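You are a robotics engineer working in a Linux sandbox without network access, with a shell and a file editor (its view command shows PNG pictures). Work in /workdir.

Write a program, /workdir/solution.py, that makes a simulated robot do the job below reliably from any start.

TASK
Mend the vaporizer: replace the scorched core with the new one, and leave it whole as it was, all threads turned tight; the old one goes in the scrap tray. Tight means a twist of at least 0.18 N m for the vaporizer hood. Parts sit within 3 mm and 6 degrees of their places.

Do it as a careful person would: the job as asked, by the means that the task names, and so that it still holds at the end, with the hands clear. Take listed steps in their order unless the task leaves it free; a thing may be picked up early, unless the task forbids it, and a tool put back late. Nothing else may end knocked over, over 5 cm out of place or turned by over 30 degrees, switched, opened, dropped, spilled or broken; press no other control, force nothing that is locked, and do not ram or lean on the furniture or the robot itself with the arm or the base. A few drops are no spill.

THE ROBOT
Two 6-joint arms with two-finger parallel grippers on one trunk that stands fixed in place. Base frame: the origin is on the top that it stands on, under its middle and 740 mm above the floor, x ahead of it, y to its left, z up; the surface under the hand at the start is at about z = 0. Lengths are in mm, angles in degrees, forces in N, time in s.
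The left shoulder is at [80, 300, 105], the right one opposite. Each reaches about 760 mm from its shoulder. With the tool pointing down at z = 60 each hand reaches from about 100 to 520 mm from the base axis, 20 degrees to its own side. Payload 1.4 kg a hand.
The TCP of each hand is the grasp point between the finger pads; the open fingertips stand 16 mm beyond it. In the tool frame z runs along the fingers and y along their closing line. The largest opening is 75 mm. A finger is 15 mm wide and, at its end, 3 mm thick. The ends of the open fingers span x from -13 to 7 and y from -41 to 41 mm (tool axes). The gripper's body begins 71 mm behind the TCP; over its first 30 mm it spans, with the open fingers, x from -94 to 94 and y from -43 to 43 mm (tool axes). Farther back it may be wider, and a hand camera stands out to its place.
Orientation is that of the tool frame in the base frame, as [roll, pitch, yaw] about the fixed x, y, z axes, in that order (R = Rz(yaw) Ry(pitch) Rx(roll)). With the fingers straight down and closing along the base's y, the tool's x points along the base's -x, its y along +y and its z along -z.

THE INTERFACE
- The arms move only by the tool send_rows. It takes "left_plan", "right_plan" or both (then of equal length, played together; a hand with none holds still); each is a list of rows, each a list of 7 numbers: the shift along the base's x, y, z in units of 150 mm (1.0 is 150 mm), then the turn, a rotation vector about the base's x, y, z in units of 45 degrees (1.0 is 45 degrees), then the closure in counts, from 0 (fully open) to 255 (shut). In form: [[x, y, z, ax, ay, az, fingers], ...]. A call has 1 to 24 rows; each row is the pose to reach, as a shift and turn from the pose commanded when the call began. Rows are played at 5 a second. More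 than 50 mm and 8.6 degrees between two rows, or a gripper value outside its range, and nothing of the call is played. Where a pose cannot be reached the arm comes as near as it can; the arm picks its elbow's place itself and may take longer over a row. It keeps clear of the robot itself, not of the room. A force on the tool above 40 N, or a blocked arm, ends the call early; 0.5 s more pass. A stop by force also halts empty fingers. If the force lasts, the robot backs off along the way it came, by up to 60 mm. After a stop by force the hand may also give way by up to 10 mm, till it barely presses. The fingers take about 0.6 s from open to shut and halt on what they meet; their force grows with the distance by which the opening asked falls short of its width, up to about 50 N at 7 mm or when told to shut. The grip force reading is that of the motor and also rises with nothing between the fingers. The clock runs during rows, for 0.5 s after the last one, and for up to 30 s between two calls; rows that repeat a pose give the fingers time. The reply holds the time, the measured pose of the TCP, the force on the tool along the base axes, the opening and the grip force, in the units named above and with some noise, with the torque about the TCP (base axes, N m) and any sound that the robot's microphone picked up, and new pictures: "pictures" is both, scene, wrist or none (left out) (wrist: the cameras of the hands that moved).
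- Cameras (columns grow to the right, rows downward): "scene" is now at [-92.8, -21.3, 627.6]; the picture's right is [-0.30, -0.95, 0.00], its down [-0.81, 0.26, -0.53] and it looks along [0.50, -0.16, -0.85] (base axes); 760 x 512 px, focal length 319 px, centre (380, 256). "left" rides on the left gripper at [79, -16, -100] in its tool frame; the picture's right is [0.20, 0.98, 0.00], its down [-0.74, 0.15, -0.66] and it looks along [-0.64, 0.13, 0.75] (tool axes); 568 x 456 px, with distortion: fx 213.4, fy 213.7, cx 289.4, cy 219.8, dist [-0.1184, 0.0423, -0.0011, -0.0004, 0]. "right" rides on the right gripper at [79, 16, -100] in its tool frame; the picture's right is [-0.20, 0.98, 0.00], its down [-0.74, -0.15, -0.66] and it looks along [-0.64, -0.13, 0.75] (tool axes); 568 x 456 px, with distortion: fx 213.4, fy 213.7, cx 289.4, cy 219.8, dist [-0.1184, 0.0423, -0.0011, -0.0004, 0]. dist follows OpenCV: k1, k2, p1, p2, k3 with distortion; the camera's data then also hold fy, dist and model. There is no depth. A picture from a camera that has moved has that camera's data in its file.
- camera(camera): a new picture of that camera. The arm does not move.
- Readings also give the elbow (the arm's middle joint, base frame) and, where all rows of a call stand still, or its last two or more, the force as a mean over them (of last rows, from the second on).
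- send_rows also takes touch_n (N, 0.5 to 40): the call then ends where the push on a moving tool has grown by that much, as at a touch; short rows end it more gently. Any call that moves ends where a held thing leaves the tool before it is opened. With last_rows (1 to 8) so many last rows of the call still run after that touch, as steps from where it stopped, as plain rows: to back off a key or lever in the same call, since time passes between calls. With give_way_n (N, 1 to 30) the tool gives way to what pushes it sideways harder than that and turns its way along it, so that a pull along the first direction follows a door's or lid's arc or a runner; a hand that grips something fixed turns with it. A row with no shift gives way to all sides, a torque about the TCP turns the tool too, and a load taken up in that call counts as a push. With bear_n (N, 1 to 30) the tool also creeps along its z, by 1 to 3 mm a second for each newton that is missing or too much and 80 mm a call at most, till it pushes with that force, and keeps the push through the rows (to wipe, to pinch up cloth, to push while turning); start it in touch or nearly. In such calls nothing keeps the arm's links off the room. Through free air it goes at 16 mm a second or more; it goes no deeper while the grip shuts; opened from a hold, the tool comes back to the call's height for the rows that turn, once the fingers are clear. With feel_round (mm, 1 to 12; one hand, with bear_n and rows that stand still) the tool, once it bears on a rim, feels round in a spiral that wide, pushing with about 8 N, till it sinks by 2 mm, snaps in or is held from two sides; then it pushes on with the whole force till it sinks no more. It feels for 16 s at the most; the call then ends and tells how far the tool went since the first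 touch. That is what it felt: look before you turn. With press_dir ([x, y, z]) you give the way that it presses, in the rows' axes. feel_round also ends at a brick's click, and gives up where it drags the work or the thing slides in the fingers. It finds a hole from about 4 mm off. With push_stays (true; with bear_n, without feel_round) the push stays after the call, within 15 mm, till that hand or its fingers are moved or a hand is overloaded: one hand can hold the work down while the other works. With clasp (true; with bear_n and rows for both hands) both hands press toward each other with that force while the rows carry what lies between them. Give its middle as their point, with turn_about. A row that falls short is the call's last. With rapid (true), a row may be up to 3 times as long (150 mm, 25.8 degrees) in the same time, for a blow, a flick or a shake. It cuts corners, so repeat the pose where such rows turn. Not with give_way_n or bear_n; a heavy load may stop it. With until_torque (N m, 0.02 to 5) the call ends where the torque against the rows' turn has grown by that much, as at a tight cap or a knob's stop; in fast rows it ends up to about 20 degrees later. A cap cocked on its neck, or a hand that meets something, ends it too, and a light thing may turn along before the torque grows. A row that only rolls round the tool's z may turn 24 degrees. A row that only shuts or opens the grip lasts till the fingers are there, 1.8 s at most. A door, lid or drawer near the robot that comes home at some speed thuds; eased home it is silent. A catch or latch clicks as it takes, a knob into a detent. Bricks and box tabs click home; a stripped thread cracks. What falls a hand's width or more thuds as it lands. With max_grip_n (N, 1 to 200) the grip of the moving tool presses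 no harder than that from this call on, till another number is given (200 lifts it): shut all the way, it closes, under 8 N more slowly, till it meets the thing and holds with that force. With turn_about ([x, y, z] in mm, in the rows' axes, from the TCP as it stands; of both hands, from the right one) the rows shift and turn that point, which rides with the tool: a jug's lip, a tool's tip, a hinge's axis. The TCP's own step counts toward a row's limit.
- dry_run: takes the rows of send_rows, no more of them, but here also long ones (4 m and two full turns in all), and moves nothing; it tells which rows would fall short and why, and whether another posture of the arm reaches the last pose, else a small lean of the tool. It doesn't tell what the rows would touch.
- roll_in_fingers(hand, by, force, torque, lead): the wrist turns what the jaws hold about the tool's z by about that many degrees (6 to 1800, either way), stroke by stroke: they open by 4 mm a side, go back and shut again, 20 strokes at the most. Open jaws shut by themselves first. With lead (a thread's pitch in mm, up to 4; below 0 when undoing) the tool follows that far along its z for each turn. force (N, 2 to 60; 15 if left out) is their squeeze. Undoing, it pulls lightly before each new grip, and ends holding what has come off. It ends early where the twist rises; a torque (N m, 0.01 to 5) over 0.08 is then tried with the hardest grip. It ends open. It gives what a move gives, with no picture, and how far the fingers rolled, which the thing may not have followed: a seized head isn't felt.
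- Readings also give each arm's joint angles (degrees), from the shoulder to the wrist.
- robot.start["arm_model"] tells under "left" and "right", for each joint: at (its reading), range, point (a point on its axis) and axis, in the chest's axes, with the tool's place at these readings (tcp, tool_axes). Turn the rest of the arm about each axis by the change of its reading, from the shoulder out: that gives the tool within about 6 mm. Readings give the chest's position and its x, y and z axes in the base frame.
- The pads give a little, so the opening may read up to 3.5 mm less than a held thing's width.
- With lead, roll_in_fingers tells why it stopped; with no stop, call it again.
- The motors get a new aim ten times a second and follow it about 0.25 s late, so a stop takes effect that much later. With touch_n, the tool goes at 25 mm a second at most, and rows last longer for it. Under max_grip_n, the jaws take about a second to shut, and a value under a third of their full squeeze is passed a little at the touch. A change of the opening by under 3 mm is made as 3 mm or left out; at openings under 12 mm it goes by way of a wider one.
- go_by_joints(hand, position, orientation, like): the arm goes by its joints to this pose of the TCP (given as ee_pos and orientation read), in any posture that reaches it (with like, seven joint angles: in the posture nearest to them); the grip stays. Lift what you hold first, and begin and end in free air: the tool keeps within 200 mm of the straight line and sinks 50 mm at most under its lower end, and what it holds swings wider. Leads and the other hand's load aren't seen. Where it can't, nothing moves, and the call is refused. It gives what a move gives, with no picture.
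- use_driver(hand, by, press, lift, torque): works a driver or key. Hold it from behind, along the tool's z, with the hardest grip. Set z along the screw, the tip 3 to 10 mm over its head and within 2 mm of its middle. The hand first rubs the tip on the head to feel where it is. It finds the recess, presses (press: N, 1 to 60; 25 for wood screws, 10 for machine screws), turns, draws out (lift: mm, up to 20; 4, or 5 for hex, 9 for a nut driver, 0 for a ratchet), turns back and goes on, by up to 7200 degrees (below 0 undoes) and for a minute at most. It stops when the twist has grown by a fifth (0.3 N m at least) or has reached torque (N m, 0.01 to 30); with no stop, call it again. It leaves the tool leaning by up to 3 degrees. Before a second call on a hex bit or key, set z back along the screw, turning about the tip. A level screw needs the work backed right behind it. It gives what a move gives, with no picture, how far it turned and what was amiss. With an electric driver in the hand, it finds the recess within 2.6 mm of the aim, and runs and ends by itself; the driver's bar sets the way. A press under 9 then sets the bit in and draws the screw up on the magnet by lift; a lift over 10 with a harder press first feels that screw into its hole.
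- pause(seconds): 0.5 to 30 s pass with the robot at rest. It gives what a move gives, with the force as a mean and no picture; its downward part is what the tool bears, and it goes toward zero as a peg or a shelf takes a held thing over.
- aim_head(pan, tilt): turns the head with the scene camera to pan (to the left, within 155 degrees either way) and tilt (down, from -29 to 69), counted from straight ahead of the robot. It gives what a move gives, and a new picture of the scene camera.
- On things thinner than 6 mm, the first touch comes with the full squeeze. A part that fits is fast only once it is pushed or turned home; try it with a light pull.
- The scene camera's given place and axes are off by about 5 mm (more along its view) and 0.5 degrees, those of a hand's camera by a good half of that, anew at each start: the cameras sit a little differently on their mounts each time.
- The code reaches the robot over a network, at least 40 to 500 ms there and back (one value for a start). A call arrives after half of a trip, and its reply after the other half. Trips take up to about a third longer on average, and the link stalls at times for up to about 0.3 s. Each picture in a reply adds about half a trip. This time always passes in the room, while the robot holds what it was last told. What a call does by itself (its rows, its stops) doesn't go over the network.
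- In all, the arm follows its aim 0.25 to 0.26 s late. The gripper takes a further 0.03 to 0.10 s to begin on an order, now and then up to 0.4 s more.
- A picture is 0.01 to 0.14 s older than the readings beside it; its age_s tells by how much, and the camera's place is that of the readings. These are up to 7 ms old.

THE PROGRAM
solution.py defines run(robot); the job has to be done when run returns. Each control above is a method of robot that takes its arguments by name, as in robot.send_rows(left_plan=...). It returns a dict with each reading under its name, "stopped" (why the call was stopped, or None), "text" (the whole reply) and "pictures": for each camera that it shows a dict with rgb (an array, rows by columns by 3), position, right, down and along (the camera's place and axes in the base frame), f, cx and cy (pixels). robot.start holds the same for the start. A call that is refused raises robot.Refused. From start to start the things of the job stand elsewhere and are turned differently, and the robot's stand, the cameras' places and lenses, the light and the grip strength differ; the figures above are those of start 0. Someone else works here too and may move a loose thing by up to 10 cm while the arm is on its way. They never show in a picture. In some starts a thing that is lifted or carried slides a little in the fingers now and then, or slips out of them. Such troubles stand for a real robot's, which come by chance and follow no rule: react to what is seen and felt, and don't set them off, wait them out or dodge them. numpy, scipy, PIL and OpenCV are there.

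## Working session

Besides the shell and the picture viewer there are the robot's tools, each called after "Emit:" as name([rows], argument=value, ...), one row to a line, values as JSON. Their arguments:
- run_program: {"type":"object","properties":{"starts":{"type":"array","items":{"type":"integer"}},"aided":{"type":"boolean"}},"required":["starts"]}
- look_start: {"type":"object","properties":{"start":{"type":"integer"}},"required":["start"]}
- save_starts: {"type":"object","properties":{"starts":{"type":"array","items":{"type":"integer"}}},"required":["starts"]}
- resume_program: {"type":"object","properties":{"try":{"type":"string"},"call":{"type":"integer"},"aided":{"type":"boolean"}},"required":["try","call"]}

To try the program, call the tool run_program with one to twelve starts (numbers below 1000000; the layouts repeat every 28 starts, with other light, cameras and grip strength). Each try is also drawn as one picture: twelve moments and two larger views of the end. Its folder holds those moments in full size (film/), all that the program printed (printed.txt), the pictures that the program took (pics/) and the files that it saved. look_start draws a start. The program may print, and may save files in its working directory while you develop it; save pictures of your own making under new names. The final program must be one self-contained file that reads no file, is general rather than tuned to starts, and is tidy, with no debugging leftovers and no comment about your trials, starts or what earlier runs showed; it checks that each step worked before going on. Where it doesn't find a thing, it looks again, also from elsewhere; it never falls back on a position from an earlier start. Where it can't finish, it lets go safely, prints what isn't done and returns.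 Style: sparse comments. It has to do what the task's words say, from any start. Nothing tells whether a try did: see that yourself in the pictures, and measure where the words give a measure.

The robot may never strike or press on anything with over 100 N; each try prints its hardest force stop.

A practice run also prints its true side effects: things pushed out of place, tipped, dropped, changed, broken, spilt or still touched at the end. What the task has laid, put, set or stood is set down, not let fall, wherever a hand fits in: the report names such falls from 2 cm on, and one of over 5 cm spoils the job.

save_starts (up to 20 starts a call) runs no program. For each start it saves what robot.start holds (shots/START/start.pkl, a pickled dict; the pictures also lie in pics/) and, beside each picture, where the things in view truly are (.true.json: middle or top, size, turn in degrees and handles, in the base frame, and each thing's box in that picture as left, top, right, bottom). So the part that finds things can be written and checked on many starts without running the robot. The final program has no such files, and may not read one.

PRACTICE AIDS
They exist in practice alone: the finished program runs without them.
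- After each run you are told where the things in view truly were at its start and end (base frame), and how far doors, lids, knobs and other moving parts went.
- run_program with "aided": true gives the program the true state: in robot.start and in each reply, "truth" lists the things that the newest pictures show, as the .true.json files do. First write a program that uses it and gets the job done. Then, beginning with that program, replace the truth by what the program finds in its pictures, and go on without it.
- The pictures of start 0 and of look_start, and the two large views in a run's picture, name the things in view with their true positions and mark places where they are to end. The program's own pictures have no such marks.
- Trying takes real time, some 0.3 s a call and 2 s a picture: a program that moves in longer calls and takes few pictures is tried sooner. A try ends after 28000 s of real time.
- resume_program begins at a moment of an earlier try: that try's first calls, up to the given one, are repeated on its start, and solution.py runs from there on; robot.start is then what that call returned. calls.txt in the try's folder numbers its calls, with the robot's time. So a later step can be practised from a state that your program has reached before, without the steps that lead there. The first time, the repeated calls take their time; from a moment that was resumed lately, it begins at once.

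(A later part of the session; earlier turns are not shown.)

```bash
cd /workdir/dev; cat job.py
```

```text
from bench import *  #DEV


class Handler:
    """Finds, picks up and puts down the parts."""

    def __init__(self, robot):
        self.robot, self.bench = robot, Bench()
        self.head = np.array(robot.start['pictures']['scene']['position'])
        self.arms = [Arm(robot, 'right'), Arm(robot, 'left')]
        self.arm, self.hold, self.held, self.in_hand = self.arms[0], None, None, None

    @property
    def idle(self):
        return self.arms[self.arm is self.arms[0]]

    def clearance(self, path, width=None, skip=None):
        """At each joint position: the arm's distance from known things, and a cost for coming near anything."""
        bench, load = self.bench, []
        if skip is None and self.held:
            skip = self.held
            load = [t.balls(self.in_hand @ inv(skip.pose) @ t.pose) for t in bench.group(skip)]
        balls = np.vstack([self.arm.balls(q, width or self.arm.width, load) for q in path])
        other = self.idle.balls(self.idle.q, self.idle.width)
        solid, heap = bench.distance(balls[:, :3], bench.group(skip) if skip else ())
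        solid = np.minimum(solid, (cdist(balls[:, :3], other[:, :3]) - other[:, 3]).min(1) - 15) - balls[:, 3]
        solid = np.minimum(solid, 4 * (balls[:, 2] - balls[:, 3]) + 3 + 100 * (balls[:, 3] > 44))
        solid, heap = (d.reshape(len(path), -1).min(1) for d in (solid, heap - balls[:, 3]))
        return solid, 10 * np.exp(-solid / 7) + np.logaddexp(0, (5 - heap) / 7)

    def above(self, tool, z):
        """Joints that lift the tool to that height, leaning as much as it takes."""
        for lean in range(0, 45, 5):
            lifted = raised(tool, max(0, z - tool[2, 3]))
            axis = turned(self.arm.chain.bearing(tool[:3, 3]))[:, 1]
            q = self.arm.joints_for(moved(lifted, [0, 0, 0, *(-lean * axis)]), margin=2)
            if q is not None:
                return q

    def travel(self, goal, **options):
        """Goes to a pose over or round whatever stands in the way."""
        arm, end = self.arm, self.above(goal, 0)
        if end is None:
            raise Mishap(f'the {arm.side} arm cannot reach {goal[:3, 3].round()}')

        def rated(*stops):
            path = [arm.q]
            for q in (*stops, end):
                way = gap(arm.chain.fk(path[-1]), arm.chain.fk(q))
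                steps = int(max(norm(way[:3]) / 13, norm(way[3:]) / 3.5, np.abs(q - path[-1]).max() / 4)) // 2 * 2 + 2
                path += list(np.linspace(path[-1], q, steps + 1)[1:])
            solid, cost = self.clearance(path[1:])
            height = np.mean([arm.chain.fk(q)[2, 3] for q in path[::4]])
            return cost.sum() + .03 * len(path) + .03 * height * bool(self.held), solid.min(), path[2::2]

        low = max(arm.pose[2, 3], goal[2, 3])
        ways = [()] + [(self.above(arm.pose, z), self.above(goal, z)) for z in np.arange(low, max(290, low + 1), 30)]
        best = min((rated(*way) for way in ways if all(q is not None for q in way)), key=lambda r: r[0])
        if best[1] < 4:
            for d in np.random.default_rng(0).normal([0, 0, 30, 0, 0, 0], [25, 25, 25, 8, 8, 15], (120, 6)):
                aside = moved(arm.pose, d)
                way = arm.joints_for(aside, arm.q, 2), self.above(aside, 260), self.above(goal, 260)
                if all(q is not None for q in way):
                    best = min(best, rated(*way), key=lambda r: r[0])
        print('   travel', round(best[0], 1), 'clear', round(best[1], 1), 'rows', len(best[2]))  #DEV
        arm.drive(best[2], **options)

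    def approach(self, part, at, hold, pitch, free):
        """The best way for the hand to be on a part that lies so, leaning from its axis by pitch:
        cost and the part's pose turned toward the hand. free: the part may lie in any direction."""
        arm, centre, tilt = self.arm, apply(at, UP * part.height / 2), tilt_of(at)
        bearing = arm.chain.bearing(centre)
        if free or not 8 < tilt < 172:
            tilts = [tilt, -tilt] if 8 < tilt < 172 else [180 * round(tilt / 180)]
            ways = [(turn, t) for turn in (0, 20, -20, 40, -40, 60, -60, 80, -80, 100, -100) for t in tilts]
        else:
            ways = [(wrap(azimuth(s * at[:3, 2]) - bearing), s * tilt) for s in (1, -1)]
        best = np.inf, None
        for turn, tilt in ways:
            if abs(turn) / 60 > best[0] or not -55 < wrap(pitch - tilt) < 85:
                continue
            frame = pose(centre, turned(bearing + turn, tilt)) @ pose(-UP * part.height / 2)
            tool = frame @ hold.tool(pitch)
            low = arm.joints_for(tool, margin=3)
            high = None if low is None else arm.joints_for(raised(tool, self.lift_for(part, at)), low, 2.5)
            if high is not None:
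                solid, cost = self.clearance([low, high], hold.opening, part)
                if solid.min() > 2 and cost.sum() + abs(turn) / 60 < best[0]:
                    best = cost.sum() + abs(turn) / 60, frame
        return best

    def lift_for(self, part, at):
        on_stack = norm(apply(inv(self.bench.base.pose), at[:3, 3])[:2]) < 20
        return max(part.entry - at[2, 3], 0) + 8 if on_stack else 25

    def plan(self, part, holds, targets):
        """How to take the part so that it can be put at one of the targets: hold, pitch, its pose now and there."""
        best, upright = (np.inf, None), tilt_of(part.pose) < 15
        for hold in holds:
            for more in (0, 5, -6, 10, 16, 24, 33, 42) if upright else np.arange(-180, 180, 5) - hold.lean:
                pitch, extra = hold.lean + more, abs(more) / (4 if part is self.bench.ring else 12) * upright
                if extra > best[0] or more < 0 and self.bench.mouth.carrier is part:
                    continue
                cost, start = self.approach(part, part.pose, hold, pitch, False)
                for target in targets:
                    if cost + extra < best[0]:
                        further, end = self.approach(part, target, hold, pitch, True)
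                        best = min(best, (cost + extra + further, (hold, pitch, start, end)), key=lambda b: b[0])
        print('   plan', part.name, round(best[0], 1), best[1] and (best[1][1], heading_of(best[1][2]).round(), heading_of(best[1][3]).round(), best[1][3][:3, 3]))  #DEV
        return best[1]

    def free_spot(self, part, arms):
        """A bare place in easy reach, where the part is not in the way of the hand at another thing."""
        bench, spots = self.bench, np.c_[CELLS.reshape(-1, 2), np.full(CELLS.size // 2, 15)]
        cost = norm(spots[:, :2] - part.centre[:2], axis=1) / 70 + np.exp((part.radius + 45 - bench.room.ravel()) / 14)
        cost += 1e3 * (~ndimage.binary_erosion(bench.bare).ravel() | (spots[:, 0] < 150))
        for arm in arms:
            out = spots[:, :2] - arm.chain.foot
            cost += ((norm(out, axis=1) - 290) / 110) ** 4 + np.exp((45 - bench.room_at(spots[:, :2] + 60 * unit(out))) / 20)
        for t in bench.others(*bench.group(part)):
            if t.carrier is None:
                margin = 80 if bench.hood in (t, part) and t is not bench.base else 50
                cost += np.exp((part.radius + margin - t.shapes[0].distance(apply(inv(t.pose), spots))) / 12)
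        if cost.min() > 40:
            raise Trouble(f'there is no room to put the {part.name} down')
        return spots[cost.argmin()] * [1, 1, 0]

    def observe(self, along=()):
        """A picture from the hand. Near the vaporizer it also serves to correct the arm's estimate."""
        arm, bench, base = self.arm, self.bench, self.bench.base
        arm.picture()
        self.carry_along()
        if norm(arm.pose[:2, 3] - base.pose[:2, 3]) < 70:
            site = arm.sight(base.pose, bench.bodies([base, *along]), bench.bodies(bench.others(base, *along)), base.doubt)
            if site is None:
                self.search(base)
                raise Mishap('the vaporizer is not where it was')
            bench.shift(base, site)
            base.doubt = .5
            self.carry_along()
        pic = arm.picture()
        bench.map_table(pic)
        return pic

    def carry_along(self):
        if self.held:
            self.bench.shift(self.held, self.arm.pose @ self.in_hand)

    def check_hold(self):
        """Sees how the part sits in the fingers."""
        arm, part, hold = self.arm, self.held, self.hold
        pic = self.observe()
        give = 1 - arm.width / hold.width if hold.stop else 0
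        spread = np.kron(np.eye(2), arm.pose[:3, :3]) * ([2.5, 1.2, 3.5, 3, 5, .01] if part is self.bench.ring else [2.5, .5, 2.5, .7, 4, .01])
        if abs(arm.width - (hold.stop or hold.width)) > 4 or not self.bench.refine(
                part, pic, spread, apply(arm.pose, 9 * UP), np.diag([1, 1 - give, 1, 1])):
            raise Mishap(f'the {part.name} is not in the fingers')
        self.in_hand = inv(arm.pose) @ part.pose

    def look_at(self, thing):
        """Holds the hand over a thing and finds its exact pose, wherever it has got to."""
        arm, bench = self.arm, self.bench
        for _ in range(4):
            if thing.pose is None:
                self.search(thing)
            top = max(t.span(t.pose)[1] if t in bench.parts else t.height for t in bench.group(thing))
            far = norm(thing.centre[:2] - arm.chain.foot)
            view = hand_pose([*thing.centre[:2], max(top + 22, 50)], arm.chain.bearing(thing.centre), 15 + max(0, far - 420) / 8)
            if norm(gap(arm.pose, view)[:3]) > 20:
                self.travel(view, picture=True)
            if self.examine(thing, self.observe()):
                return
            self.search(thing)
        raise Trouble(f'the {thing.name} cannot be made out')

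    def examine(self, thing, pic):
        lying = 8 < tilt_of(thing.pose) < 172
        tilt = 0 if thing.pose[2, 3] < 13 and not lying else 2.5
        if not self.bench.refine(thing, pic, [thing.doubt, thing.doubt, min(4, .6 * thing.doubt), tilt, tilt, 6 * lying]):
            return False
        thing.doubt = 2.5
        return True

    def grip(self, part, squeeze=None):
        arm, hold = self.arm, self.hold
        arm.set_width(hold.stop, max_grip_n=squeeze or hold.squeeze)
        if abs(arm.width - hold.width + 1) > 3.5:
            raise Mishap(f'the fingers missed the {part.name}')
        self.held, self.in_hand = part, inv(arm.pose) @ part.pose
        self.in_hand[1, 3] = -hold.side

    def release(self):
        self.carry_along()
        if norm(gap(self.arm.cmd, self.arm.read)) > 4:
            self.arm.relax()
        self.held = None
        self.arm.set_width(self.hold.opening)

    def reach_for(self, part, pitch, frame):
        arm, tool = self.arm, frame @ self.hold.tool(pitch)
        self.bench.shift(part, frame)
        if abs(arm.width - self.hold.opening) > 3:
            arm.set_width(self.hold.opening)
        over = raised(tool, max(arm.pose[2, 3] - tool[2, 3], 25))
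        if norm(gap(arm.pose, over)) > 12:
            self.travel(over)
        arm.settle(tool, 2, 1 if part is self.bench.ring else 2.5)

    def lift(self, part):
        up = raised(self.arm.pose, self.lift_for(part, part.pose) + 2)
        part.carrier = None
        try:
            self.arm.move(up, step=16 if self.hold.stop else 6, picture=True)
        except Slipped:
            if not self.hold.stop:
                raise
            self.arm.move(up, picture=True)  # the ring gives way as it comes off the core
        self.check_hold()

    def tool_for(self, target):
        """The tool's pose that brings the held part to the target; the part may turn about its own axis."""
        spin = heading_of(inv(self.in_hand))
        return target @ pose(r=turned(-spin)) @ inv(self.in_hand)

    def height_over(self, target):
        return (self.arm.pose @ self.in_hand)[2, 3] - target[2, 3]

    def set_down(self, part, target):
        arm = self.arm
        arm.move(self.tool_for(raised(target, 9)), step=8)
        for depth in (3, 8, 13, 19):
            arm.move(self.tool_for(raised(target, -depth)), step=3)
            if self.height_over(target) + depth > 3:
                break
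        if self.height_over(target) > 12:
            raise Mishap(f'something is in the way under the {part.name}')

    def insert(self, part, heading):
        """Lowers the held part into its seat, working it round a little where it catches."""
        arm, bench = self.arm, self.bench
        seat = lambda z: pose([*self.axis_under(part), z], turned(heading))
        stages = [(part.entry, part.seat)]
        if part is bench.hood:
            stages = [(part.entry, part.entry - 10), (bench.base.height, part.seat)]
        elif self.hold.side:  # the finger inside the ring lands on the core
            stages = [(part.entry, part.entry - apply(inv(self.in_hand), 16 * UP)[2])]
        self.travel(self.tool_for(seat(part.entry + 9)), picture=True)
        for entry, end in stages:
            for attempt in range(4):
                if attempt or entry != part.entry:
                    arm.move(self.tool_for(seat(entry + 9)), step=6, picture=True)
                self.check_hold()
                arm.settle(self.tool_for(seat(entry + 2)), 1.1, 4, 7)
                down = self.tool_for(seat(end - 3))
                arm.move(down, step=3, picture=True)
                self.check_hold()
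                for radius in (2.5, 4):
                    if part.pose[2, 3] > end + 2.2 and part is not bench.ring:
                        print('WIGGLE', part.name, radius)  #DEV
                        arm.move(*[moved(down, radius * turned(a)[:, 0]) for a in range(0, 450, 45)], down, picture=True)
                        self.check_hold()
                if part.pose[2, 3] < end + 2.2 and tilt_of(part.pose) < 7:
                    break
                print('RETRY', part.name)  #DEV
            else:
                arm.move(self.tool_for(seat(part.entry + 9)), step=6)
                raise Mishap(f'the {part.name} does not go into its seat')

    def axis_under(self, part):
        bench = self.bench
        under = {bench.ring: bench.new, bench.chamber: bench.new, bench.cap: bench.chamber}.get(part, bench.base)
        return (.7 * under.centre + .3 * bench.base.centre)[:2]

    def let_go(self, part):
        bench = self.bench
        self.release()
        part.doubt = 3.
        if norm(part.centre[:2] - bench.base.centre[:2]) < 20:
            bench.shift(part, raised(bench.base.pose, min(part.seat, part.pose[2, 3] + 1)))
            part.carrier = bench.base
        elif tilt_of(part.pose) < 20:
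            bench.shift(part, pose(part.pose[:3, 3]))
        top = max(t.span(t.pose)[1] for t in bench.group(part))
        self.arm.move(raised(self.arm.pose, np.clip(top + 30 - self.arm.pose[2, 3], 18, 50)), step=8, picture=True)

    def targets(self, part, goal):
        bench = self.bench
        if goal == 'aside' and part is bench.ring:
            return [part.resting(apply(bench.base.pose, [x, y, PLATE])) for x in (37, -37) for y in (33, -33)]
        if goal == 'aside':
            return [part.resting(self.free_spot(part, [self.arm]))]
        if goal == 'tray':
            toward = unit(np.r_[self.arm.chain.foot, 0] - bench.tray.pose[:3, 3])
            return [part.resting(bench.tray.pose[:3, 3] + 4 * UP + d * toward) for d in (0, 16)]
        return [pose([*bench.base.pose[:2, 3], part.entry + 3 if part is bench.ring else part.seat])]

    def put(self, part, goal, target):
        if goal == 'seat':
            self.insert(part, heading_of(target))
        else:
            self.travel(self.tool_for(raised(target, 14 if part is self.bench.ring else 30)), picture=True)
            self.check_hold()
            self.set_down(part, target)

    def bring(self, part, goal):
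        """Gets a part into its seat, onto the table or into the tray, and sees that it is there."""
        for _ in range(6):
            TAG[0] = part.name.split()[-1] + '>' + goal  #DEV
            try:
                self.look_at(part)
                if self.bench.place_of(part) == goal:
                    return
                if goal == 'tray':
                    self.search(self.bench.tray)
                holds = BY_WALL if part is self.bench.ring and goal == 'seat' else [part.hold]
                plan = self.plan(part, holds, self.targets(part, goal))
                if plan is None:
                    raise Trouble(f'the {part.name} cannot be taken from where it is')
                self.hold, *plan = plan
                self.reach_for(part, *plan[:2])
                if part is self.bench.hood and self.bench.place_of(part) == 'seat':
                    self.unscrew(plan[0])
                else:
                    self.grip(part)
                self.lift(part)
                self.put(part, goal, plan[2])
                if part is self.bench.hood and goal == 'seat':
                    self.screw_on(plan[0])
                self.let_go(part)
            except Mishap as mishap:
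                print('MISHAP', mishap)  #DEV
                self.recover()
        raise Trouble(f'the {part.name} could not be brought to the {goal}')

    def recover(self):
        arm, part = self.arm, self.held
        self.held = None
        arm.set_width(60, picture=True)
        arm.drive([self.above(arm.pose, arm.pose[2, 3] + d) for d in (10, 20, 30)], picture=True)
        if part:
            self.search(part)


class Job(Handler):
    def survey(self):
        bench, base = self.bench, self.bench.base
        self.search(base)
        for part, carrier in ((bench.old, base), (bench.ring, base), (bench.chamber, base), (bench.cap, bench.chamber),
                              (bench.hood, base), (bench.mouth, bench.hood)):
            part.pose, part.carrier = raised(base.pose, HOME if part is bench.hood else part.seat), carrier
            part.doubt = 1.5
        for name in ('scene', 'left', 'right'):
            bench.map_table(Picture(self.robot.start['pictures'][name]))
        self.arm = arm = min(self.arms, key=lambda a: norm(a.chain.foot - base.centre[:2]))
        bearing, mounted = arm.chain.bearing(base.centre), arm.find_mount()
        for turn, back, z in ((0, 35, 240), (35, 30, 225), (-35, 30, 225)):
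            self.travel(hand_pose(base.pose[:3, 3] + turned(bearing + turn) @ [-back, 0, z], bearing + turn, 25), picture=True)
            mounted = mounted or arm.find_mount()
            self.observe([bench.hood])
        self.search(bench.new)
        self.search(bench.tray)
        bench.map_table(self.scene(np.r_[arm.chain.foot + [280, 0], 0]))

    def scene(self, spot):
        d = spot - self.head
        reply = self.robot.aim_head(pan=float(azimuth(d)), tilt=float(min(68, -azimuth([norm(d[:2]), d[2]]))))
        note_scene(reply)  #DEV
        return Picture(reply['pictures']['scene'])

    def on_hood(self, pitch, turn, rise=0.):
        hood, base = self.bench.hood, self.bench.base
        return hand_pose([*base.pose[:2, 3], hood.pose[2, 3] + hood.hold.height + rise], self.arm.chain.bearing(base.centre) + turn, pitch)

    def sweep(self, pitch):
        """How far the hand can swing round the hood, each way from where it is."""
        ends = []
        for step in (-5, 5):
            turn = self.turn_now()
            while abs(turn + step) < 66 or abs(turn + step) < abs(turn):
                path = [self.arm.joints_for(self.on_hood(pitch, turn + step, z - self.bench.hood.pose[2, 3]), margin=4) for z in (60, 86)]
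                if any(q is None for q in path) or self.clearance(path, 75, self.bench.base)[1].max() > 1.2:
                    break
                turn += step
            ends.append(turn)
        print('   sweep', ends)  #DEV
        if ends[1] - ends[0] < 25:
            raise Trouble('there is no room to turn the hood')
        return ends

    def turn_now(self):
        return wrap(heading_of(self.arm.pose) - self.arm.chain.bearing(self.bench.base.centre))

    def swing(self, pitch, to, rise=0., press=0., **options):
        start = self.turn_now()
        shares = np.linspace(0, 1, int(abs(to - start) / 13) + 2)[1:]
        return self.arm.move(*[self.on_hood(pitch, start + s * (to - start), s * rise - press) for s in shares], **options)

    def regrip(self, pitch, turn, squeeze=None):
        """Opens, swings back, measures the hood's height and grips it again."""
        hood, base = self.bench.hood, self.bench.base
        if self.held:
            self.release()
        self.bench.shift(hood, raised(base.pose, hood.pose[2, 3]))
        self.swing(pitch, turn, picture=True)
        if not self.bench.refine(hood, self.observe(), [.5, .5, 1.2, .3, .3, 0]):
            raise Mishap('the hood is not on its thread')
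        self.grip(hood, squeeze)

    def unscrew(self, pitch):
        """Turns the hood till a light pull lifts it, and ends holding it."""
        arm, hood, home = self.arm, self.bench.hood, self.turn_now()
        first, last = self.sweep(pitch)
        for _ in range(int(2200 / (last - first))):
            self.regrip(pitch, first, 45 if hood.pose[2, 3] < HOME + 1 else None)
            rise = min(PITCH * (last - first) / 360, max(hood.seat - hood.pose[2, 3], 0))
            self.swing(pitch, last, rise)
            if hood.pose[2, 3] > hood.seat - 1.5:
                arm.move(self.on_hood(pitch, last, 11), step=3)
                if self.height_over(hood.pose) > 5.5:
                    self.swing(pitch, home, press=-11)
                    return self.carry_along()
                arm.move(self.on_hood(pitch, last, rise), step=3)
        raise Trouble('the hood does not come off')

    def screw_on(self, pitch):
        """Turns the hood down to the end of its thread, and ends holding it."""
        arm, hood, strained = self.arm, self.bench.hood, 0
        last, first = self.sweep(pitch)
        for _ in range(int(2200 / (first - last))):
            sink = min(PITCH * (self.turn_now() - last) / 360, max(hood.pose[2, 3] - HOME, 0))
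            if not self.swing(pitch, last, -sink, 2, turn=4 if hood.pose[2, 3] < HOME + 2.5 else 7, until_torque=.15):
                self.carry_along()
                for turn in np.arange(self.turn_now() - 3, last, -3):
                    self.swing(pitch, turn, rest=2)
                    strained += 3 * (arm.twist > TIGHT)
                    if arm.twist > FIRM or strained > 45:
                        return
            self.regrip(pitch, first, 200 if hood.pose[2, 3] < HOME + 3.5 else None)
        raise Trouble('the hood does not tighten')

    def mend(self):
        bench = self.bench
        self.survey()
        for part in (bench.hood, bench.chamber, bench.ring):
            self.bring(part, 'aside')
        self.bring(bench.old, 'tray')
        for part in (bench.new, bench.ring, bench.chamber, bench.hood):
            self.bring(part, 'seat')
        print('DONE')  #DEV


HOME, PITCH, TIGHT, FIRM = 62., 3., .27, .5


def run(robot):
    job = Job(robot)
    JOB.append(job)  #DEV
    job.mend()
```

```bash
cd /workdir/dev; cat kin.py arm.py bench.py
```

```text
import numpy as np
from numpy.linalg import inv, norm
from scipy.spatial.transform import Rotation as Rot

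Q_REF = np.array([0., 0, 90, 90, 90, 0])
Q_LO = np.array([-148., -88, 2, -88, 2, -118])
Q_HI = np.array([173., 118, 175, 88, 178, 118])
UP = np.array([0., 0, 1])


def rot(v):
    """Matrix of a rotation vector in degrees."""
    v = np.radians(np.asarray(v, float))
    a = np.sqrt(v @ v)
    if a < 1e-12:
        return np.eye(3)
    x, y, z = v / a
    k = np.array([[0, -z, y], [z, 0, -x], [-y, x, 0]])
    return np.eye(3) + np.sin(a) * k + (1 - np.cos(a)) * k @ k


def rotvec(m):
    return Rot.from_matrix(m[:3, :3]).as_rotvec(degrees=True)


def pose(p=(0, 0, 0), r=None):
    t = np.eye(4)
    t[:3, 3] = p
    if r is not None:
        t[:3, :3] = r
    return t


def apply(t, pts):
    return np.asarray(pts, float) @ t[:3, :3].T + t[:3, 3]


def gap(a, b):
    """Shift and turn that lead from pose a to pose b."""
    return np.r_[b[:3, 3] - a[:3, 3], rotvec(b[:3, :3] @ a[:3, :3].T)]


def moved(t, d):
    d = np.r_[d, np.zeros(6 - len(d))]
    return pose(t[:3, 3] + d[:3], rot(d[3:]) @ t[:3, :3])


def between(a, b, step, turn):
    d = gap(a, b)
    n = int(max(norm(d[:3]) / step, norm(d[3:]) / turn)) + 1
    return [moved(a, d * i / n) for i in range(1, n + 1)]


def raised(t, by):
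    return moved(t, by * UP)


def azimuth(v):
    return np.degrees(np.arctan2(v[1], v[0]))


def wrap(angle):
    return (angle + 180) % 360 - 180


def tilt_of(t):
    return np.degrees(np.arccos(np.clip(t[2, 2], -1, 1)))


def heading_of(t):
    return wrap(azimuth(t[:3, 1]) - 90)


def turned(heading, tilt=0):
    return rot([0, 0, heading]) @ rot([0, tilt, 0])


def hand_pose(p, heading, lean):
    """The tool with its fingertips round p, leaning from straight down toward the heading."""
    return pose(p, turned(heading, 180 - lean)) @ pose([1, 0, -9])


class Chain:
    def __init__(self, side):
        s = 1 if side == 'left' else -1
        y = 300. * s
        self.points = np.array([[60, y, 64.1], [80, y, 105], [80, y, 369], [325, y, 429], [364.5, y, 355], [325, y, 319.7]])
        self.axes = np.array([[0, 0, -s], [0, 1, 0], [0, 1, 0], [0, 1, 0], [s, 0, 0], [0, 0, s]], float)
        self.tool = pose([281, y, 188.74], np.diag([-1., 1, -1]))
        self.foot = self.points[0, :2]

    def frames(self, q):
        t, out = np.eye(4), []
        for p, a, d in zip(self.points, self.axes, q - Q_REF):
            r = rot(a * d)
            t = t @ pose(p - r @ p, r)
            out.append(t)
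        return out

    def fk(self, q):
        return self.frames(q)[-1] @ self.tool

    def jacobian(self, q):
        fr = self.frames(q)
        t = fr[-1] @ self.tool
        a = np.array([f[:3, :3] @ x for f, x in zip(fr, self.axes)])
        p = np.array([apply(f, x) for f, x in zip(fr, self.points)])
        return t, np.vstack([np.radians(np.cross(a, t[:3, 3] - p)).T, a.T])

    def bearing(self, p):
        return azimuth(p[:2] - self.foot)

    def ik(self, t, q=None):
        if q is None:
            q = np.array([self.bearing(t[:3, 3]) * self.axes[0, 2], 15, 90, 55, 90, 0.])
        for _ in range(40):
            now, j = self.jacobian(q)
            e = gap(now, t)
            if np.abs(e).max() < 0.005:
                return q
            d = np.linalg.solve(j.T @ j + 1e-4 * np.eye(6), j.T @ e)
            q = q + d * min(1, 20 / np.abs(d).max())
        return None
from shapes import *  #DEV

ROW_UNITS = np.array([150., 150, 150, 45, 45, 45])
LINK_MASSES = [(1, 80, 240, 1.3), (2, 200, 420, 1.), (3, 350, 390, .45), (4, 335, 350, .4), (5, 320, 280, .7)]
LINK_BALLS = [(0, 60, 50, 50), *[(1, 80, z, 45) for z in (105, 170, 235, 300, 369)],
              *[(2, x, 429, 42) for x in (140, 200, 260, 325)], (3, 360, 365, 45)]
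# How far each joint trails its command, and where it rests, in degrees.
DRAG = np.array([.2, .33, .45, .3, .27, .28])
DROOP = np.array([0, -.03, .1, .02, 0, 0])


class Trouble(Exception):
    """The job cannot go on."""


class Mishap(Trouble):
    """A step went wrong and may be tried again."""


class Slipped(Mishap):
    """The grip has gone slack."""


class Arm:
    """One arm, with a running estimate of how its true pose differs from its readings."""

    def __init__(self, robot, side):
        self.robot, self.side, self.chain, self.shape = robot, side, Chain(side), HandShape(side)
        self.q, self.play, self.closure = None, 0., 0.
        self.state, self.cov = np.zeros(36), np.eye(36)
        self.take(robot.start)
        self.cmd = self.read.copy()
        self.mount = inv(self.read) @ Picture(robot.start['pictures'][side]).pose

    def take(self, reply):
        self.reply = reply
        get = lambda name: np.array(reply[f'{self.side}_{name}'], float)
        self.read = pose(get('ee_pos'), Rot.from_euler('xyz', get('orientation'), degrees=True).as_matrix())
        self.width, self.twist = float(get('width')), get('torque')[2]
        joints = get('joint angles')[[0, 1, 3, 4, 5, 6]]
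        q = self.chain.ik(self.read, joints)
        self.follow(joints if q is None else q)
        self.pose = moved(self.read, self.error(self.q))

    def follow(self, q):
        if self.q is not None:
            self.play = np.clip(self.play - (q[0] - self.q[0]) / .17, -1, 1)
            keep = np.ones(len(self.state))
            keep[3:12] = np.exp(-.03 - np.abs(q - self.q).max() / 25)
            self.state, self.cov = self.state * keep, self.cov * np.outer(keep, keep) + np.diag(1 - keep ** 2)
        self.q = q

    def error_terms(self, q):
        """The usual error of the reading, and its growth with each unknown: passing errors,
        joint zeros, sag under the arm's weight, play in the first joint and the lengths of the links."""
        frames, (t, j) = self.chain.frames(q), self.chain.jacobian(q)
        load = np.zeros(6)
        for link, x, z, mass in LINK_MASSES:
            centre = apply(frames[link], [x, self.chain.foot[1], z])
            for i, f in enumerate(frames[:link + 1]):
                lever, axis = centre - apply(f, self.chain.points[i]), f[:3, :3] @ self.chain.axes[i]
                load[i] += .00981 * mass * (axis[1] * lever[0] - axis[0] * lever[1])
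        shift = np.eye(6)[:, :3]
        terms = np.c_[0 * shift, j * .06, shift * .25, j * [.7, .7, .7, 1.5, 1.5, 1.5],
                      (j * load)[:, 1:5] * [.2, .2, .6, .6], j[:, 4] * np.tanh(load[4] / .05) * .3,
                      j[:, 0] * self.play * .06, np.kron(np.diag([.5, .3]), t[:3, :3]), shift * 1.5, shift @ frames[2][:3, :3]]
        return j @ (load * [0, .08, .08, .3, 0, 0]) + j[:, 0] * self.play * .16, terms

    def error(self, q):
        usual, terms = self.error_terms(q)
        return usual + terms @ self.state

    def joints_for(self, target, seed=None, margin=.7):
        q = self.chain.ik(target, seed)
        if q is not None:
            q = self.chain.ik(moved(target, -self.error(q)), q)
        return q if q is not None and (q > Q_LO + margin).all() and (q < Q_HI - margin).all() else None

    def balls(self, q, width, load=()):
        frames, hand = self.chain.frames(q), np.vstack([self.shape.balls(width), *load])
        links = [[*apply(frames[i], [x, self.chain.foot[1], z]), r] for i, x, z, r in LINK_BALLS]
        return np.vstack([np.c_[apply(frames[-1] @ self.chain.tool, hand[:, :3]), hand[:, 3]], links])

    def send(self, commands, picture=False, **options):
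        """Plays commanded poses; tells whether they ran to their end."""
        for i in range(0, len(commands), 24):
            part = commands[i:i + 24]
            rows = [[*map(float, gap(self.cmd, t) / ROW_UNITS), float(self.closure)] for t in part]
            extra = {'pictures': 'wrist'} if picture and i + 24 >= len(commands) else {}
            reply = self.robot.send_rows(**{self.side + '_plan': rows}, **extra, **options)
            self.take(reply)
            self.cmd = self.read.copy() if reply['stopped'] or 'out of reach' in reply['text'] else part[-1]
            note(self)  #DEV
            if 'left the tool' in (reply['stopped'] or ''):
                raise Slipped(reply['stopped'])
            if reply['stopped'] and 'until_torque' not in options:
                raise Mishap(reply['stopped'])
            if reply['stopped']:
                return False
        return True

    def drive(self, path, rest=1, **options):
        """Goes through joint positions, leading each joint by its friction."""
        commands, last, held = [self.cmd], self.q, self.chain.ik(self.cmd, self.q)
        lead = np.zeros(6) if held is None else (held - last + DROOP).clip(-DRAG, DRAG)
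        for q in path:
            lead, last = (lead + 5 * (q - last)).clip(-DRAG, DRAG), q
            commands += between(commands[-1], self.chain.fk(q + lead - DROOP), 48, 8.4)
        return self.send(commands[1:] + commands[-1:] * rest, **options)

    def move(self, *targets, step=15., turn=7., **options):
        """Goes through true poses in straight lines."""
        path = [self.q]
        for a, b in zip((self.pose, *targets), targets):
            for t in between(a, b, step, turn):
                path.append(self.joints_for(t, path[-1]))
                if path[-1] is None:
                    raise Mishap(f'the {self.side} arm cannot reach {t[:3, 3].round()}')
        return self.drive(path[1:], **options)

    def settle(self, target, across, down, hover=10.):
        """Comes down to a pose. Short moves are lost in the friction, so a miss is tried again from above."""
        aim = target
        for slack in (1, 1, 1.15, 1.3, 1.5, 2):
            self.move(raised(aim, hover), raised(aim, hover), aim, step=9)
            miss = gap(self.pose, target)[:3]
            if norm(miss / [across, across, down]) < slack or abs(miss[2]) > 5:
                return
            aim = moved(target, (gap(target, aim)[:3] + .5 * miss).clip(-2, 2))

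    def set_width(self, width, **options):
        self.closure = 255 * (1 - np.clip(width, 0, 75) / 75)
        self.send([self.cmd] * 3, **options)

    def relax(self):
        self.send(between(self.cmd, self.read, 4, 3))

    def picture(self):
        if self.side not in self.reply['pictures']:
            self.send([self.cmd], picture=True)
        pic = Picture(self.reply['pictures'][self.side])
        pic.pose, pic.hand = self.pose @ self.mount, self.shape.bodies(self.pose, self.width)
        return pic

    def find_mount(self):
        """Finds where the camera sits from how it sees the fingers."""
        pic = self.picture()
        pic.pose, pic.ground = self.mount, 'room'
        motion, found, _ = pic.fit(self.shape.bodies(pose(), self.width), [], self.mount[:3, 3], [3, 3, 3, .35, .35, .35])
        print('   mount', found, (inv(motion) @ self.mount)[:3, 3])  #DEV
        if found > .6:
            self.mount = inv(motion) @ self.mount
        return found > .6

    def sight(self, site, bodies, others, doubt):
        """Corrects the estimate of the arm from bodies that stand on the table at the site,
        which may have shifted and turned by about doubt. Gives the site's new pose."""
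        pic, pivot = self.picture(), site[:3, 3] + [0, 0, 80]
        carry = np.eye(6)
        carry[:3, 3:] = np.radians(np.cross(np.eye(3), pivot - self.pose[:3, 3]).T)
        h = -carry @ self.error_terms(self.q)[1]
        h[[0, 1, 5], [0, 1, 2]] = 1
        cov = self.cov.copy()
        cov[[0, 1, 2], [0, 1, 2]] += np.square([doubt, doubt, .7 * doubt])
        spread = h @ cov @ h.T + np.diag([.15, .15, .15, .1, .1, .1]) ** 2
        motion, found, info = pic.fit(bodies, pic.hand + others, pivot, np.linalg.cholesky(spread))
        seen = np.r_[apply(motion, pivot) - pivot, rotvec(motion)]
        print('   sight', round(found, 2), seen, 'sd', np.sqrt(np.diag(spread)))  #DEV
        if found < .5:
            return None
        gain = cov @ h.T @ inv(spread)
        self.state = self.state + gain @ seen
        self.cov = cov - gain @ (spread - inv(inv(spread) + info)) @ gain.T
        site = moved(site, [*self.state[:2], 0, 0, 0, self.state[2]])
        self.state[:3] = 0
        self.pose = moved(self.read, self.error(self.q))
        return site
from arm import *  #DEV
from typing import NamedTuple
from scipy import ndimage
from scipy.spatial.distance import cdist

CELL, CORNER = 8., np.array([-100., -850])
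CELLS = np.dstack([*np.meshgrid(np.arange(-100, 800, CELL), np.arange(-850, 850, CELL), indexing='ij')])
HEAD_POST = lathe('hand', (0, 0), (45, 0), (45, 400), (0, 400)), pose([25, 0, 0])


class Thing:
    def __init__(self, name, shapes, radius, height):
        self.name, self.shapes, self.radius, self.height = name, shapes, radius, height
        self.pose, self.carrier, self.doubt = None, None, 0.

    def bodies(self, at=None):
        return [(shape, self.pose if at is None else at) for shape in self.shapes]

    @property
    def centre(self):
        return apply(self.pose, UP * self.height / 2)


class Hold(NamedTuple):
    """Where the fingertips go on a part. They shut to the opening `stop`, with at most `squeeze` newtons."""
    height: float
    width: float
    squeeze: float
    lean: float
    side: float = 0.
    stop: float = 0.

    @property
    def opening(self):
        return self.width + (14 if self.side or self.stop else 20)

    def tool(self, pitch):
        return hand_pose([0, self.side, self.height], 0, pitch)


# Held across, the soft ring turns oval and would not go over the core.
BY_WALL = [Hold(12.5, 7.5, 15, 2, side=side) for side in (14.7, -14.7)]


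class Part(Thing):
    """seat, entry: the height of its foot when in place, and when just clear of what it sits on."""

    def __init__(self, name, shape, seat, entry, hold):
        super().__init__(name, [shape], shape.radius, shape.height)
        self.seat, self.entry, self.hold = seat, entry, hold

    def span(self, at):
        """Its lowest and highest point."""
        r, z = self.shapes[0].rz.T
        along, across = at[2, 3] + z * at[2, 2], r * norm(at[:2, 2])
        return (along - across).min(), (along + across).max()

    def resting(self, spot, heading=0., tilt=0.):
        at = pose(spot, turned(heading, tilt)) @ pose(-UP * self.height / 2)
        return raised(at, spot[2] - self.span(at)[0])

    def balls(self, at):
        ring = [[self.radius * np.cos(a), self.radius * np.sin(a), z]
                for a in np.arange(8) * np.pi / 4 for z in (0, self.height / 2, self.height)]
        return np.c_[apply(at, ring), np.zeros(len(ring))]


def table_mask(pic):
    """The pixels that show the bare green table."""
    t = tone(cv2.GaussianBlur(pic.rgb, (0, 0), 1.2))
    light, green, warm = t[..., 0], -(t[..., 1] + t[..., 2]) / 2, (t[..., 1] - t[..., 2]) / 2
    likely = (light > 4.1) & (green > .07) & (green < .26) & (np.abs(warm) < .2)
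    if likely.sum() < 500:
        return likely
    return likely & (np.abs(warm - np.median(warm[likely])) < .08)


class Bench:
    """What is known about the table and the things on it."""

    def __init__(self):
        self.base, self.tray = Thing('vaporizer', BASE, 90, 76), Thing('scrap tray', TRAY, 78, 22)
        self.old = Part('scorched core', core('scorch'), 64, 76, Hold(34, 24, 25, 12))
        self.new = Part('new core', core('ceramic'), 64, 76, Hold(34, 24, 25, 12))
        self.ring = Part('seal ring', RING, 87, 105, Hold(8, 37, 200, 2, stop=33))
        self.chamber = Part('herb chamber', CHAMBER, 97, 105, Hold(17, 37, 25, 15))
        self.cap = Part('screen cap', CAP, 125, 131, Hold(17, 37, 20, 12))
        self.hood = Part('vaporizer hood', HOOD, 71, 141, Hold(69, 54, 35, 20))
        self.mouth = Part('mouthpiece', MOUTH, 146, 158, Hold(37, 15, 25, 20))
        self.parts = [self.old, self.new, self.ring, self.chamber, self.cap, self.hood, self.mouth]
        self.things = [self.base, self.tray, *self.parts]
        self.bare = np.zeros(CELLS.shape[:2], bool)
        self.room = np.zeros(self.bare.shape)

    def group(self, thing):
        """The thing and all that it carries."""
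        return [thing] + [t for rider in self.parts if rider.carrier is thing for t in self.group(rider)]

    def others(self, *things):
        return [t for t in self.things if t.pose is not None and t not in things]

    def bodies(self, things):
        return [body for t in things for body in t.bodies()]

    def shift(self, thing, to):
        motion = to @ inv(thing.pose)
        for t in self.group(thing):
            t.pose = motion @ t.pose

    def map_table(self, pic):
        """Notes where the table is seen bare; room is the distance to what is not accounted for."""
        uv = pic.project(np.dstack([CELLS, np.zeros(self.bare.shape)]))
        self.bare |= pic.inside(uv) & (pic.sample(uv, table_mask(pic).astype(np.float32)) > .9)
        known = self.bare.copy()
        for t in self.others():
            if t.pose[2, 3] < 10:
                known |= norm(CELLS - t.centre[:2], axis=2) < t.radius + 10
        known = ndimage.median_filter(known, 3)
        self.room = CELL * (ndimage.distance_transform_edt(known) - ndimage.distance_transform_edt(~known))

    def room_at(self, pts):
        return ndimage.map_coordinates(self.room, ((pts[:, :2] - CORNER) / CELL).T, order=1, mode='nearest')

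    def distance(self, pts, skip):
        """How far points are from the things; unknown ground counts as a heap that is better avoided."""
        heap = np.maximum((pts[:, 2] + 2 * self.room_at(pts)) / 2.2, pts[:, 2] - 270)
        heap[pts[:, 0] < 130] = 200
        solid = [shape.distance(apply(inv(t), pts)) for shape, t in self.bodies(self.others(*skip)) + [HEAD_POST]]
        return np.min(solid, 0), heap

    def refine(self, thing, pic, spread, pivot=None, squash=np.eye(4)):
        """Fits a thing to the picture near where it is thought to be; tells whether it is there."""
        others = pic.hand + self.bodies(self.others(*self.group(thing)))
        bodies = thing.bodies(thing.pose @ squash) + self.bodies(self.group(thing)[1:])
        motion, found, _ = pic.fit(bodies, others, thing.centre if pivot is None else pivot, spread)
        seen(thing, motion @ thing.pose, found, pic, bodies, others, motion)  #DEV
        if found < .45:
            return False
        self.shift(thing, motion @ thing.pose)
        return True

    def place_of(self, part):
        low, at = part.span(part.pose)[0], inv(self.base.pose) @ part.pose
        sunk = at[2, 3] - part.seat
        if norm(at[:2, 3]) < 3.5 and tilt_of(at) < 4.5 and (-11 if part is self.hood else -2.5) < sunk < 2.5:
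            return 'seat'
        if part is self.old and (np.abs(apply(inv(self.tray.pose), part.centre)) < [60, 45, 34]).all():
            return 'tray'
        stands = tilt_of(at) < 8 and (low < 13 or part is self.ring and abs(low - PLATE) < 3)
        return 'aside' if stands else 'astray'
```

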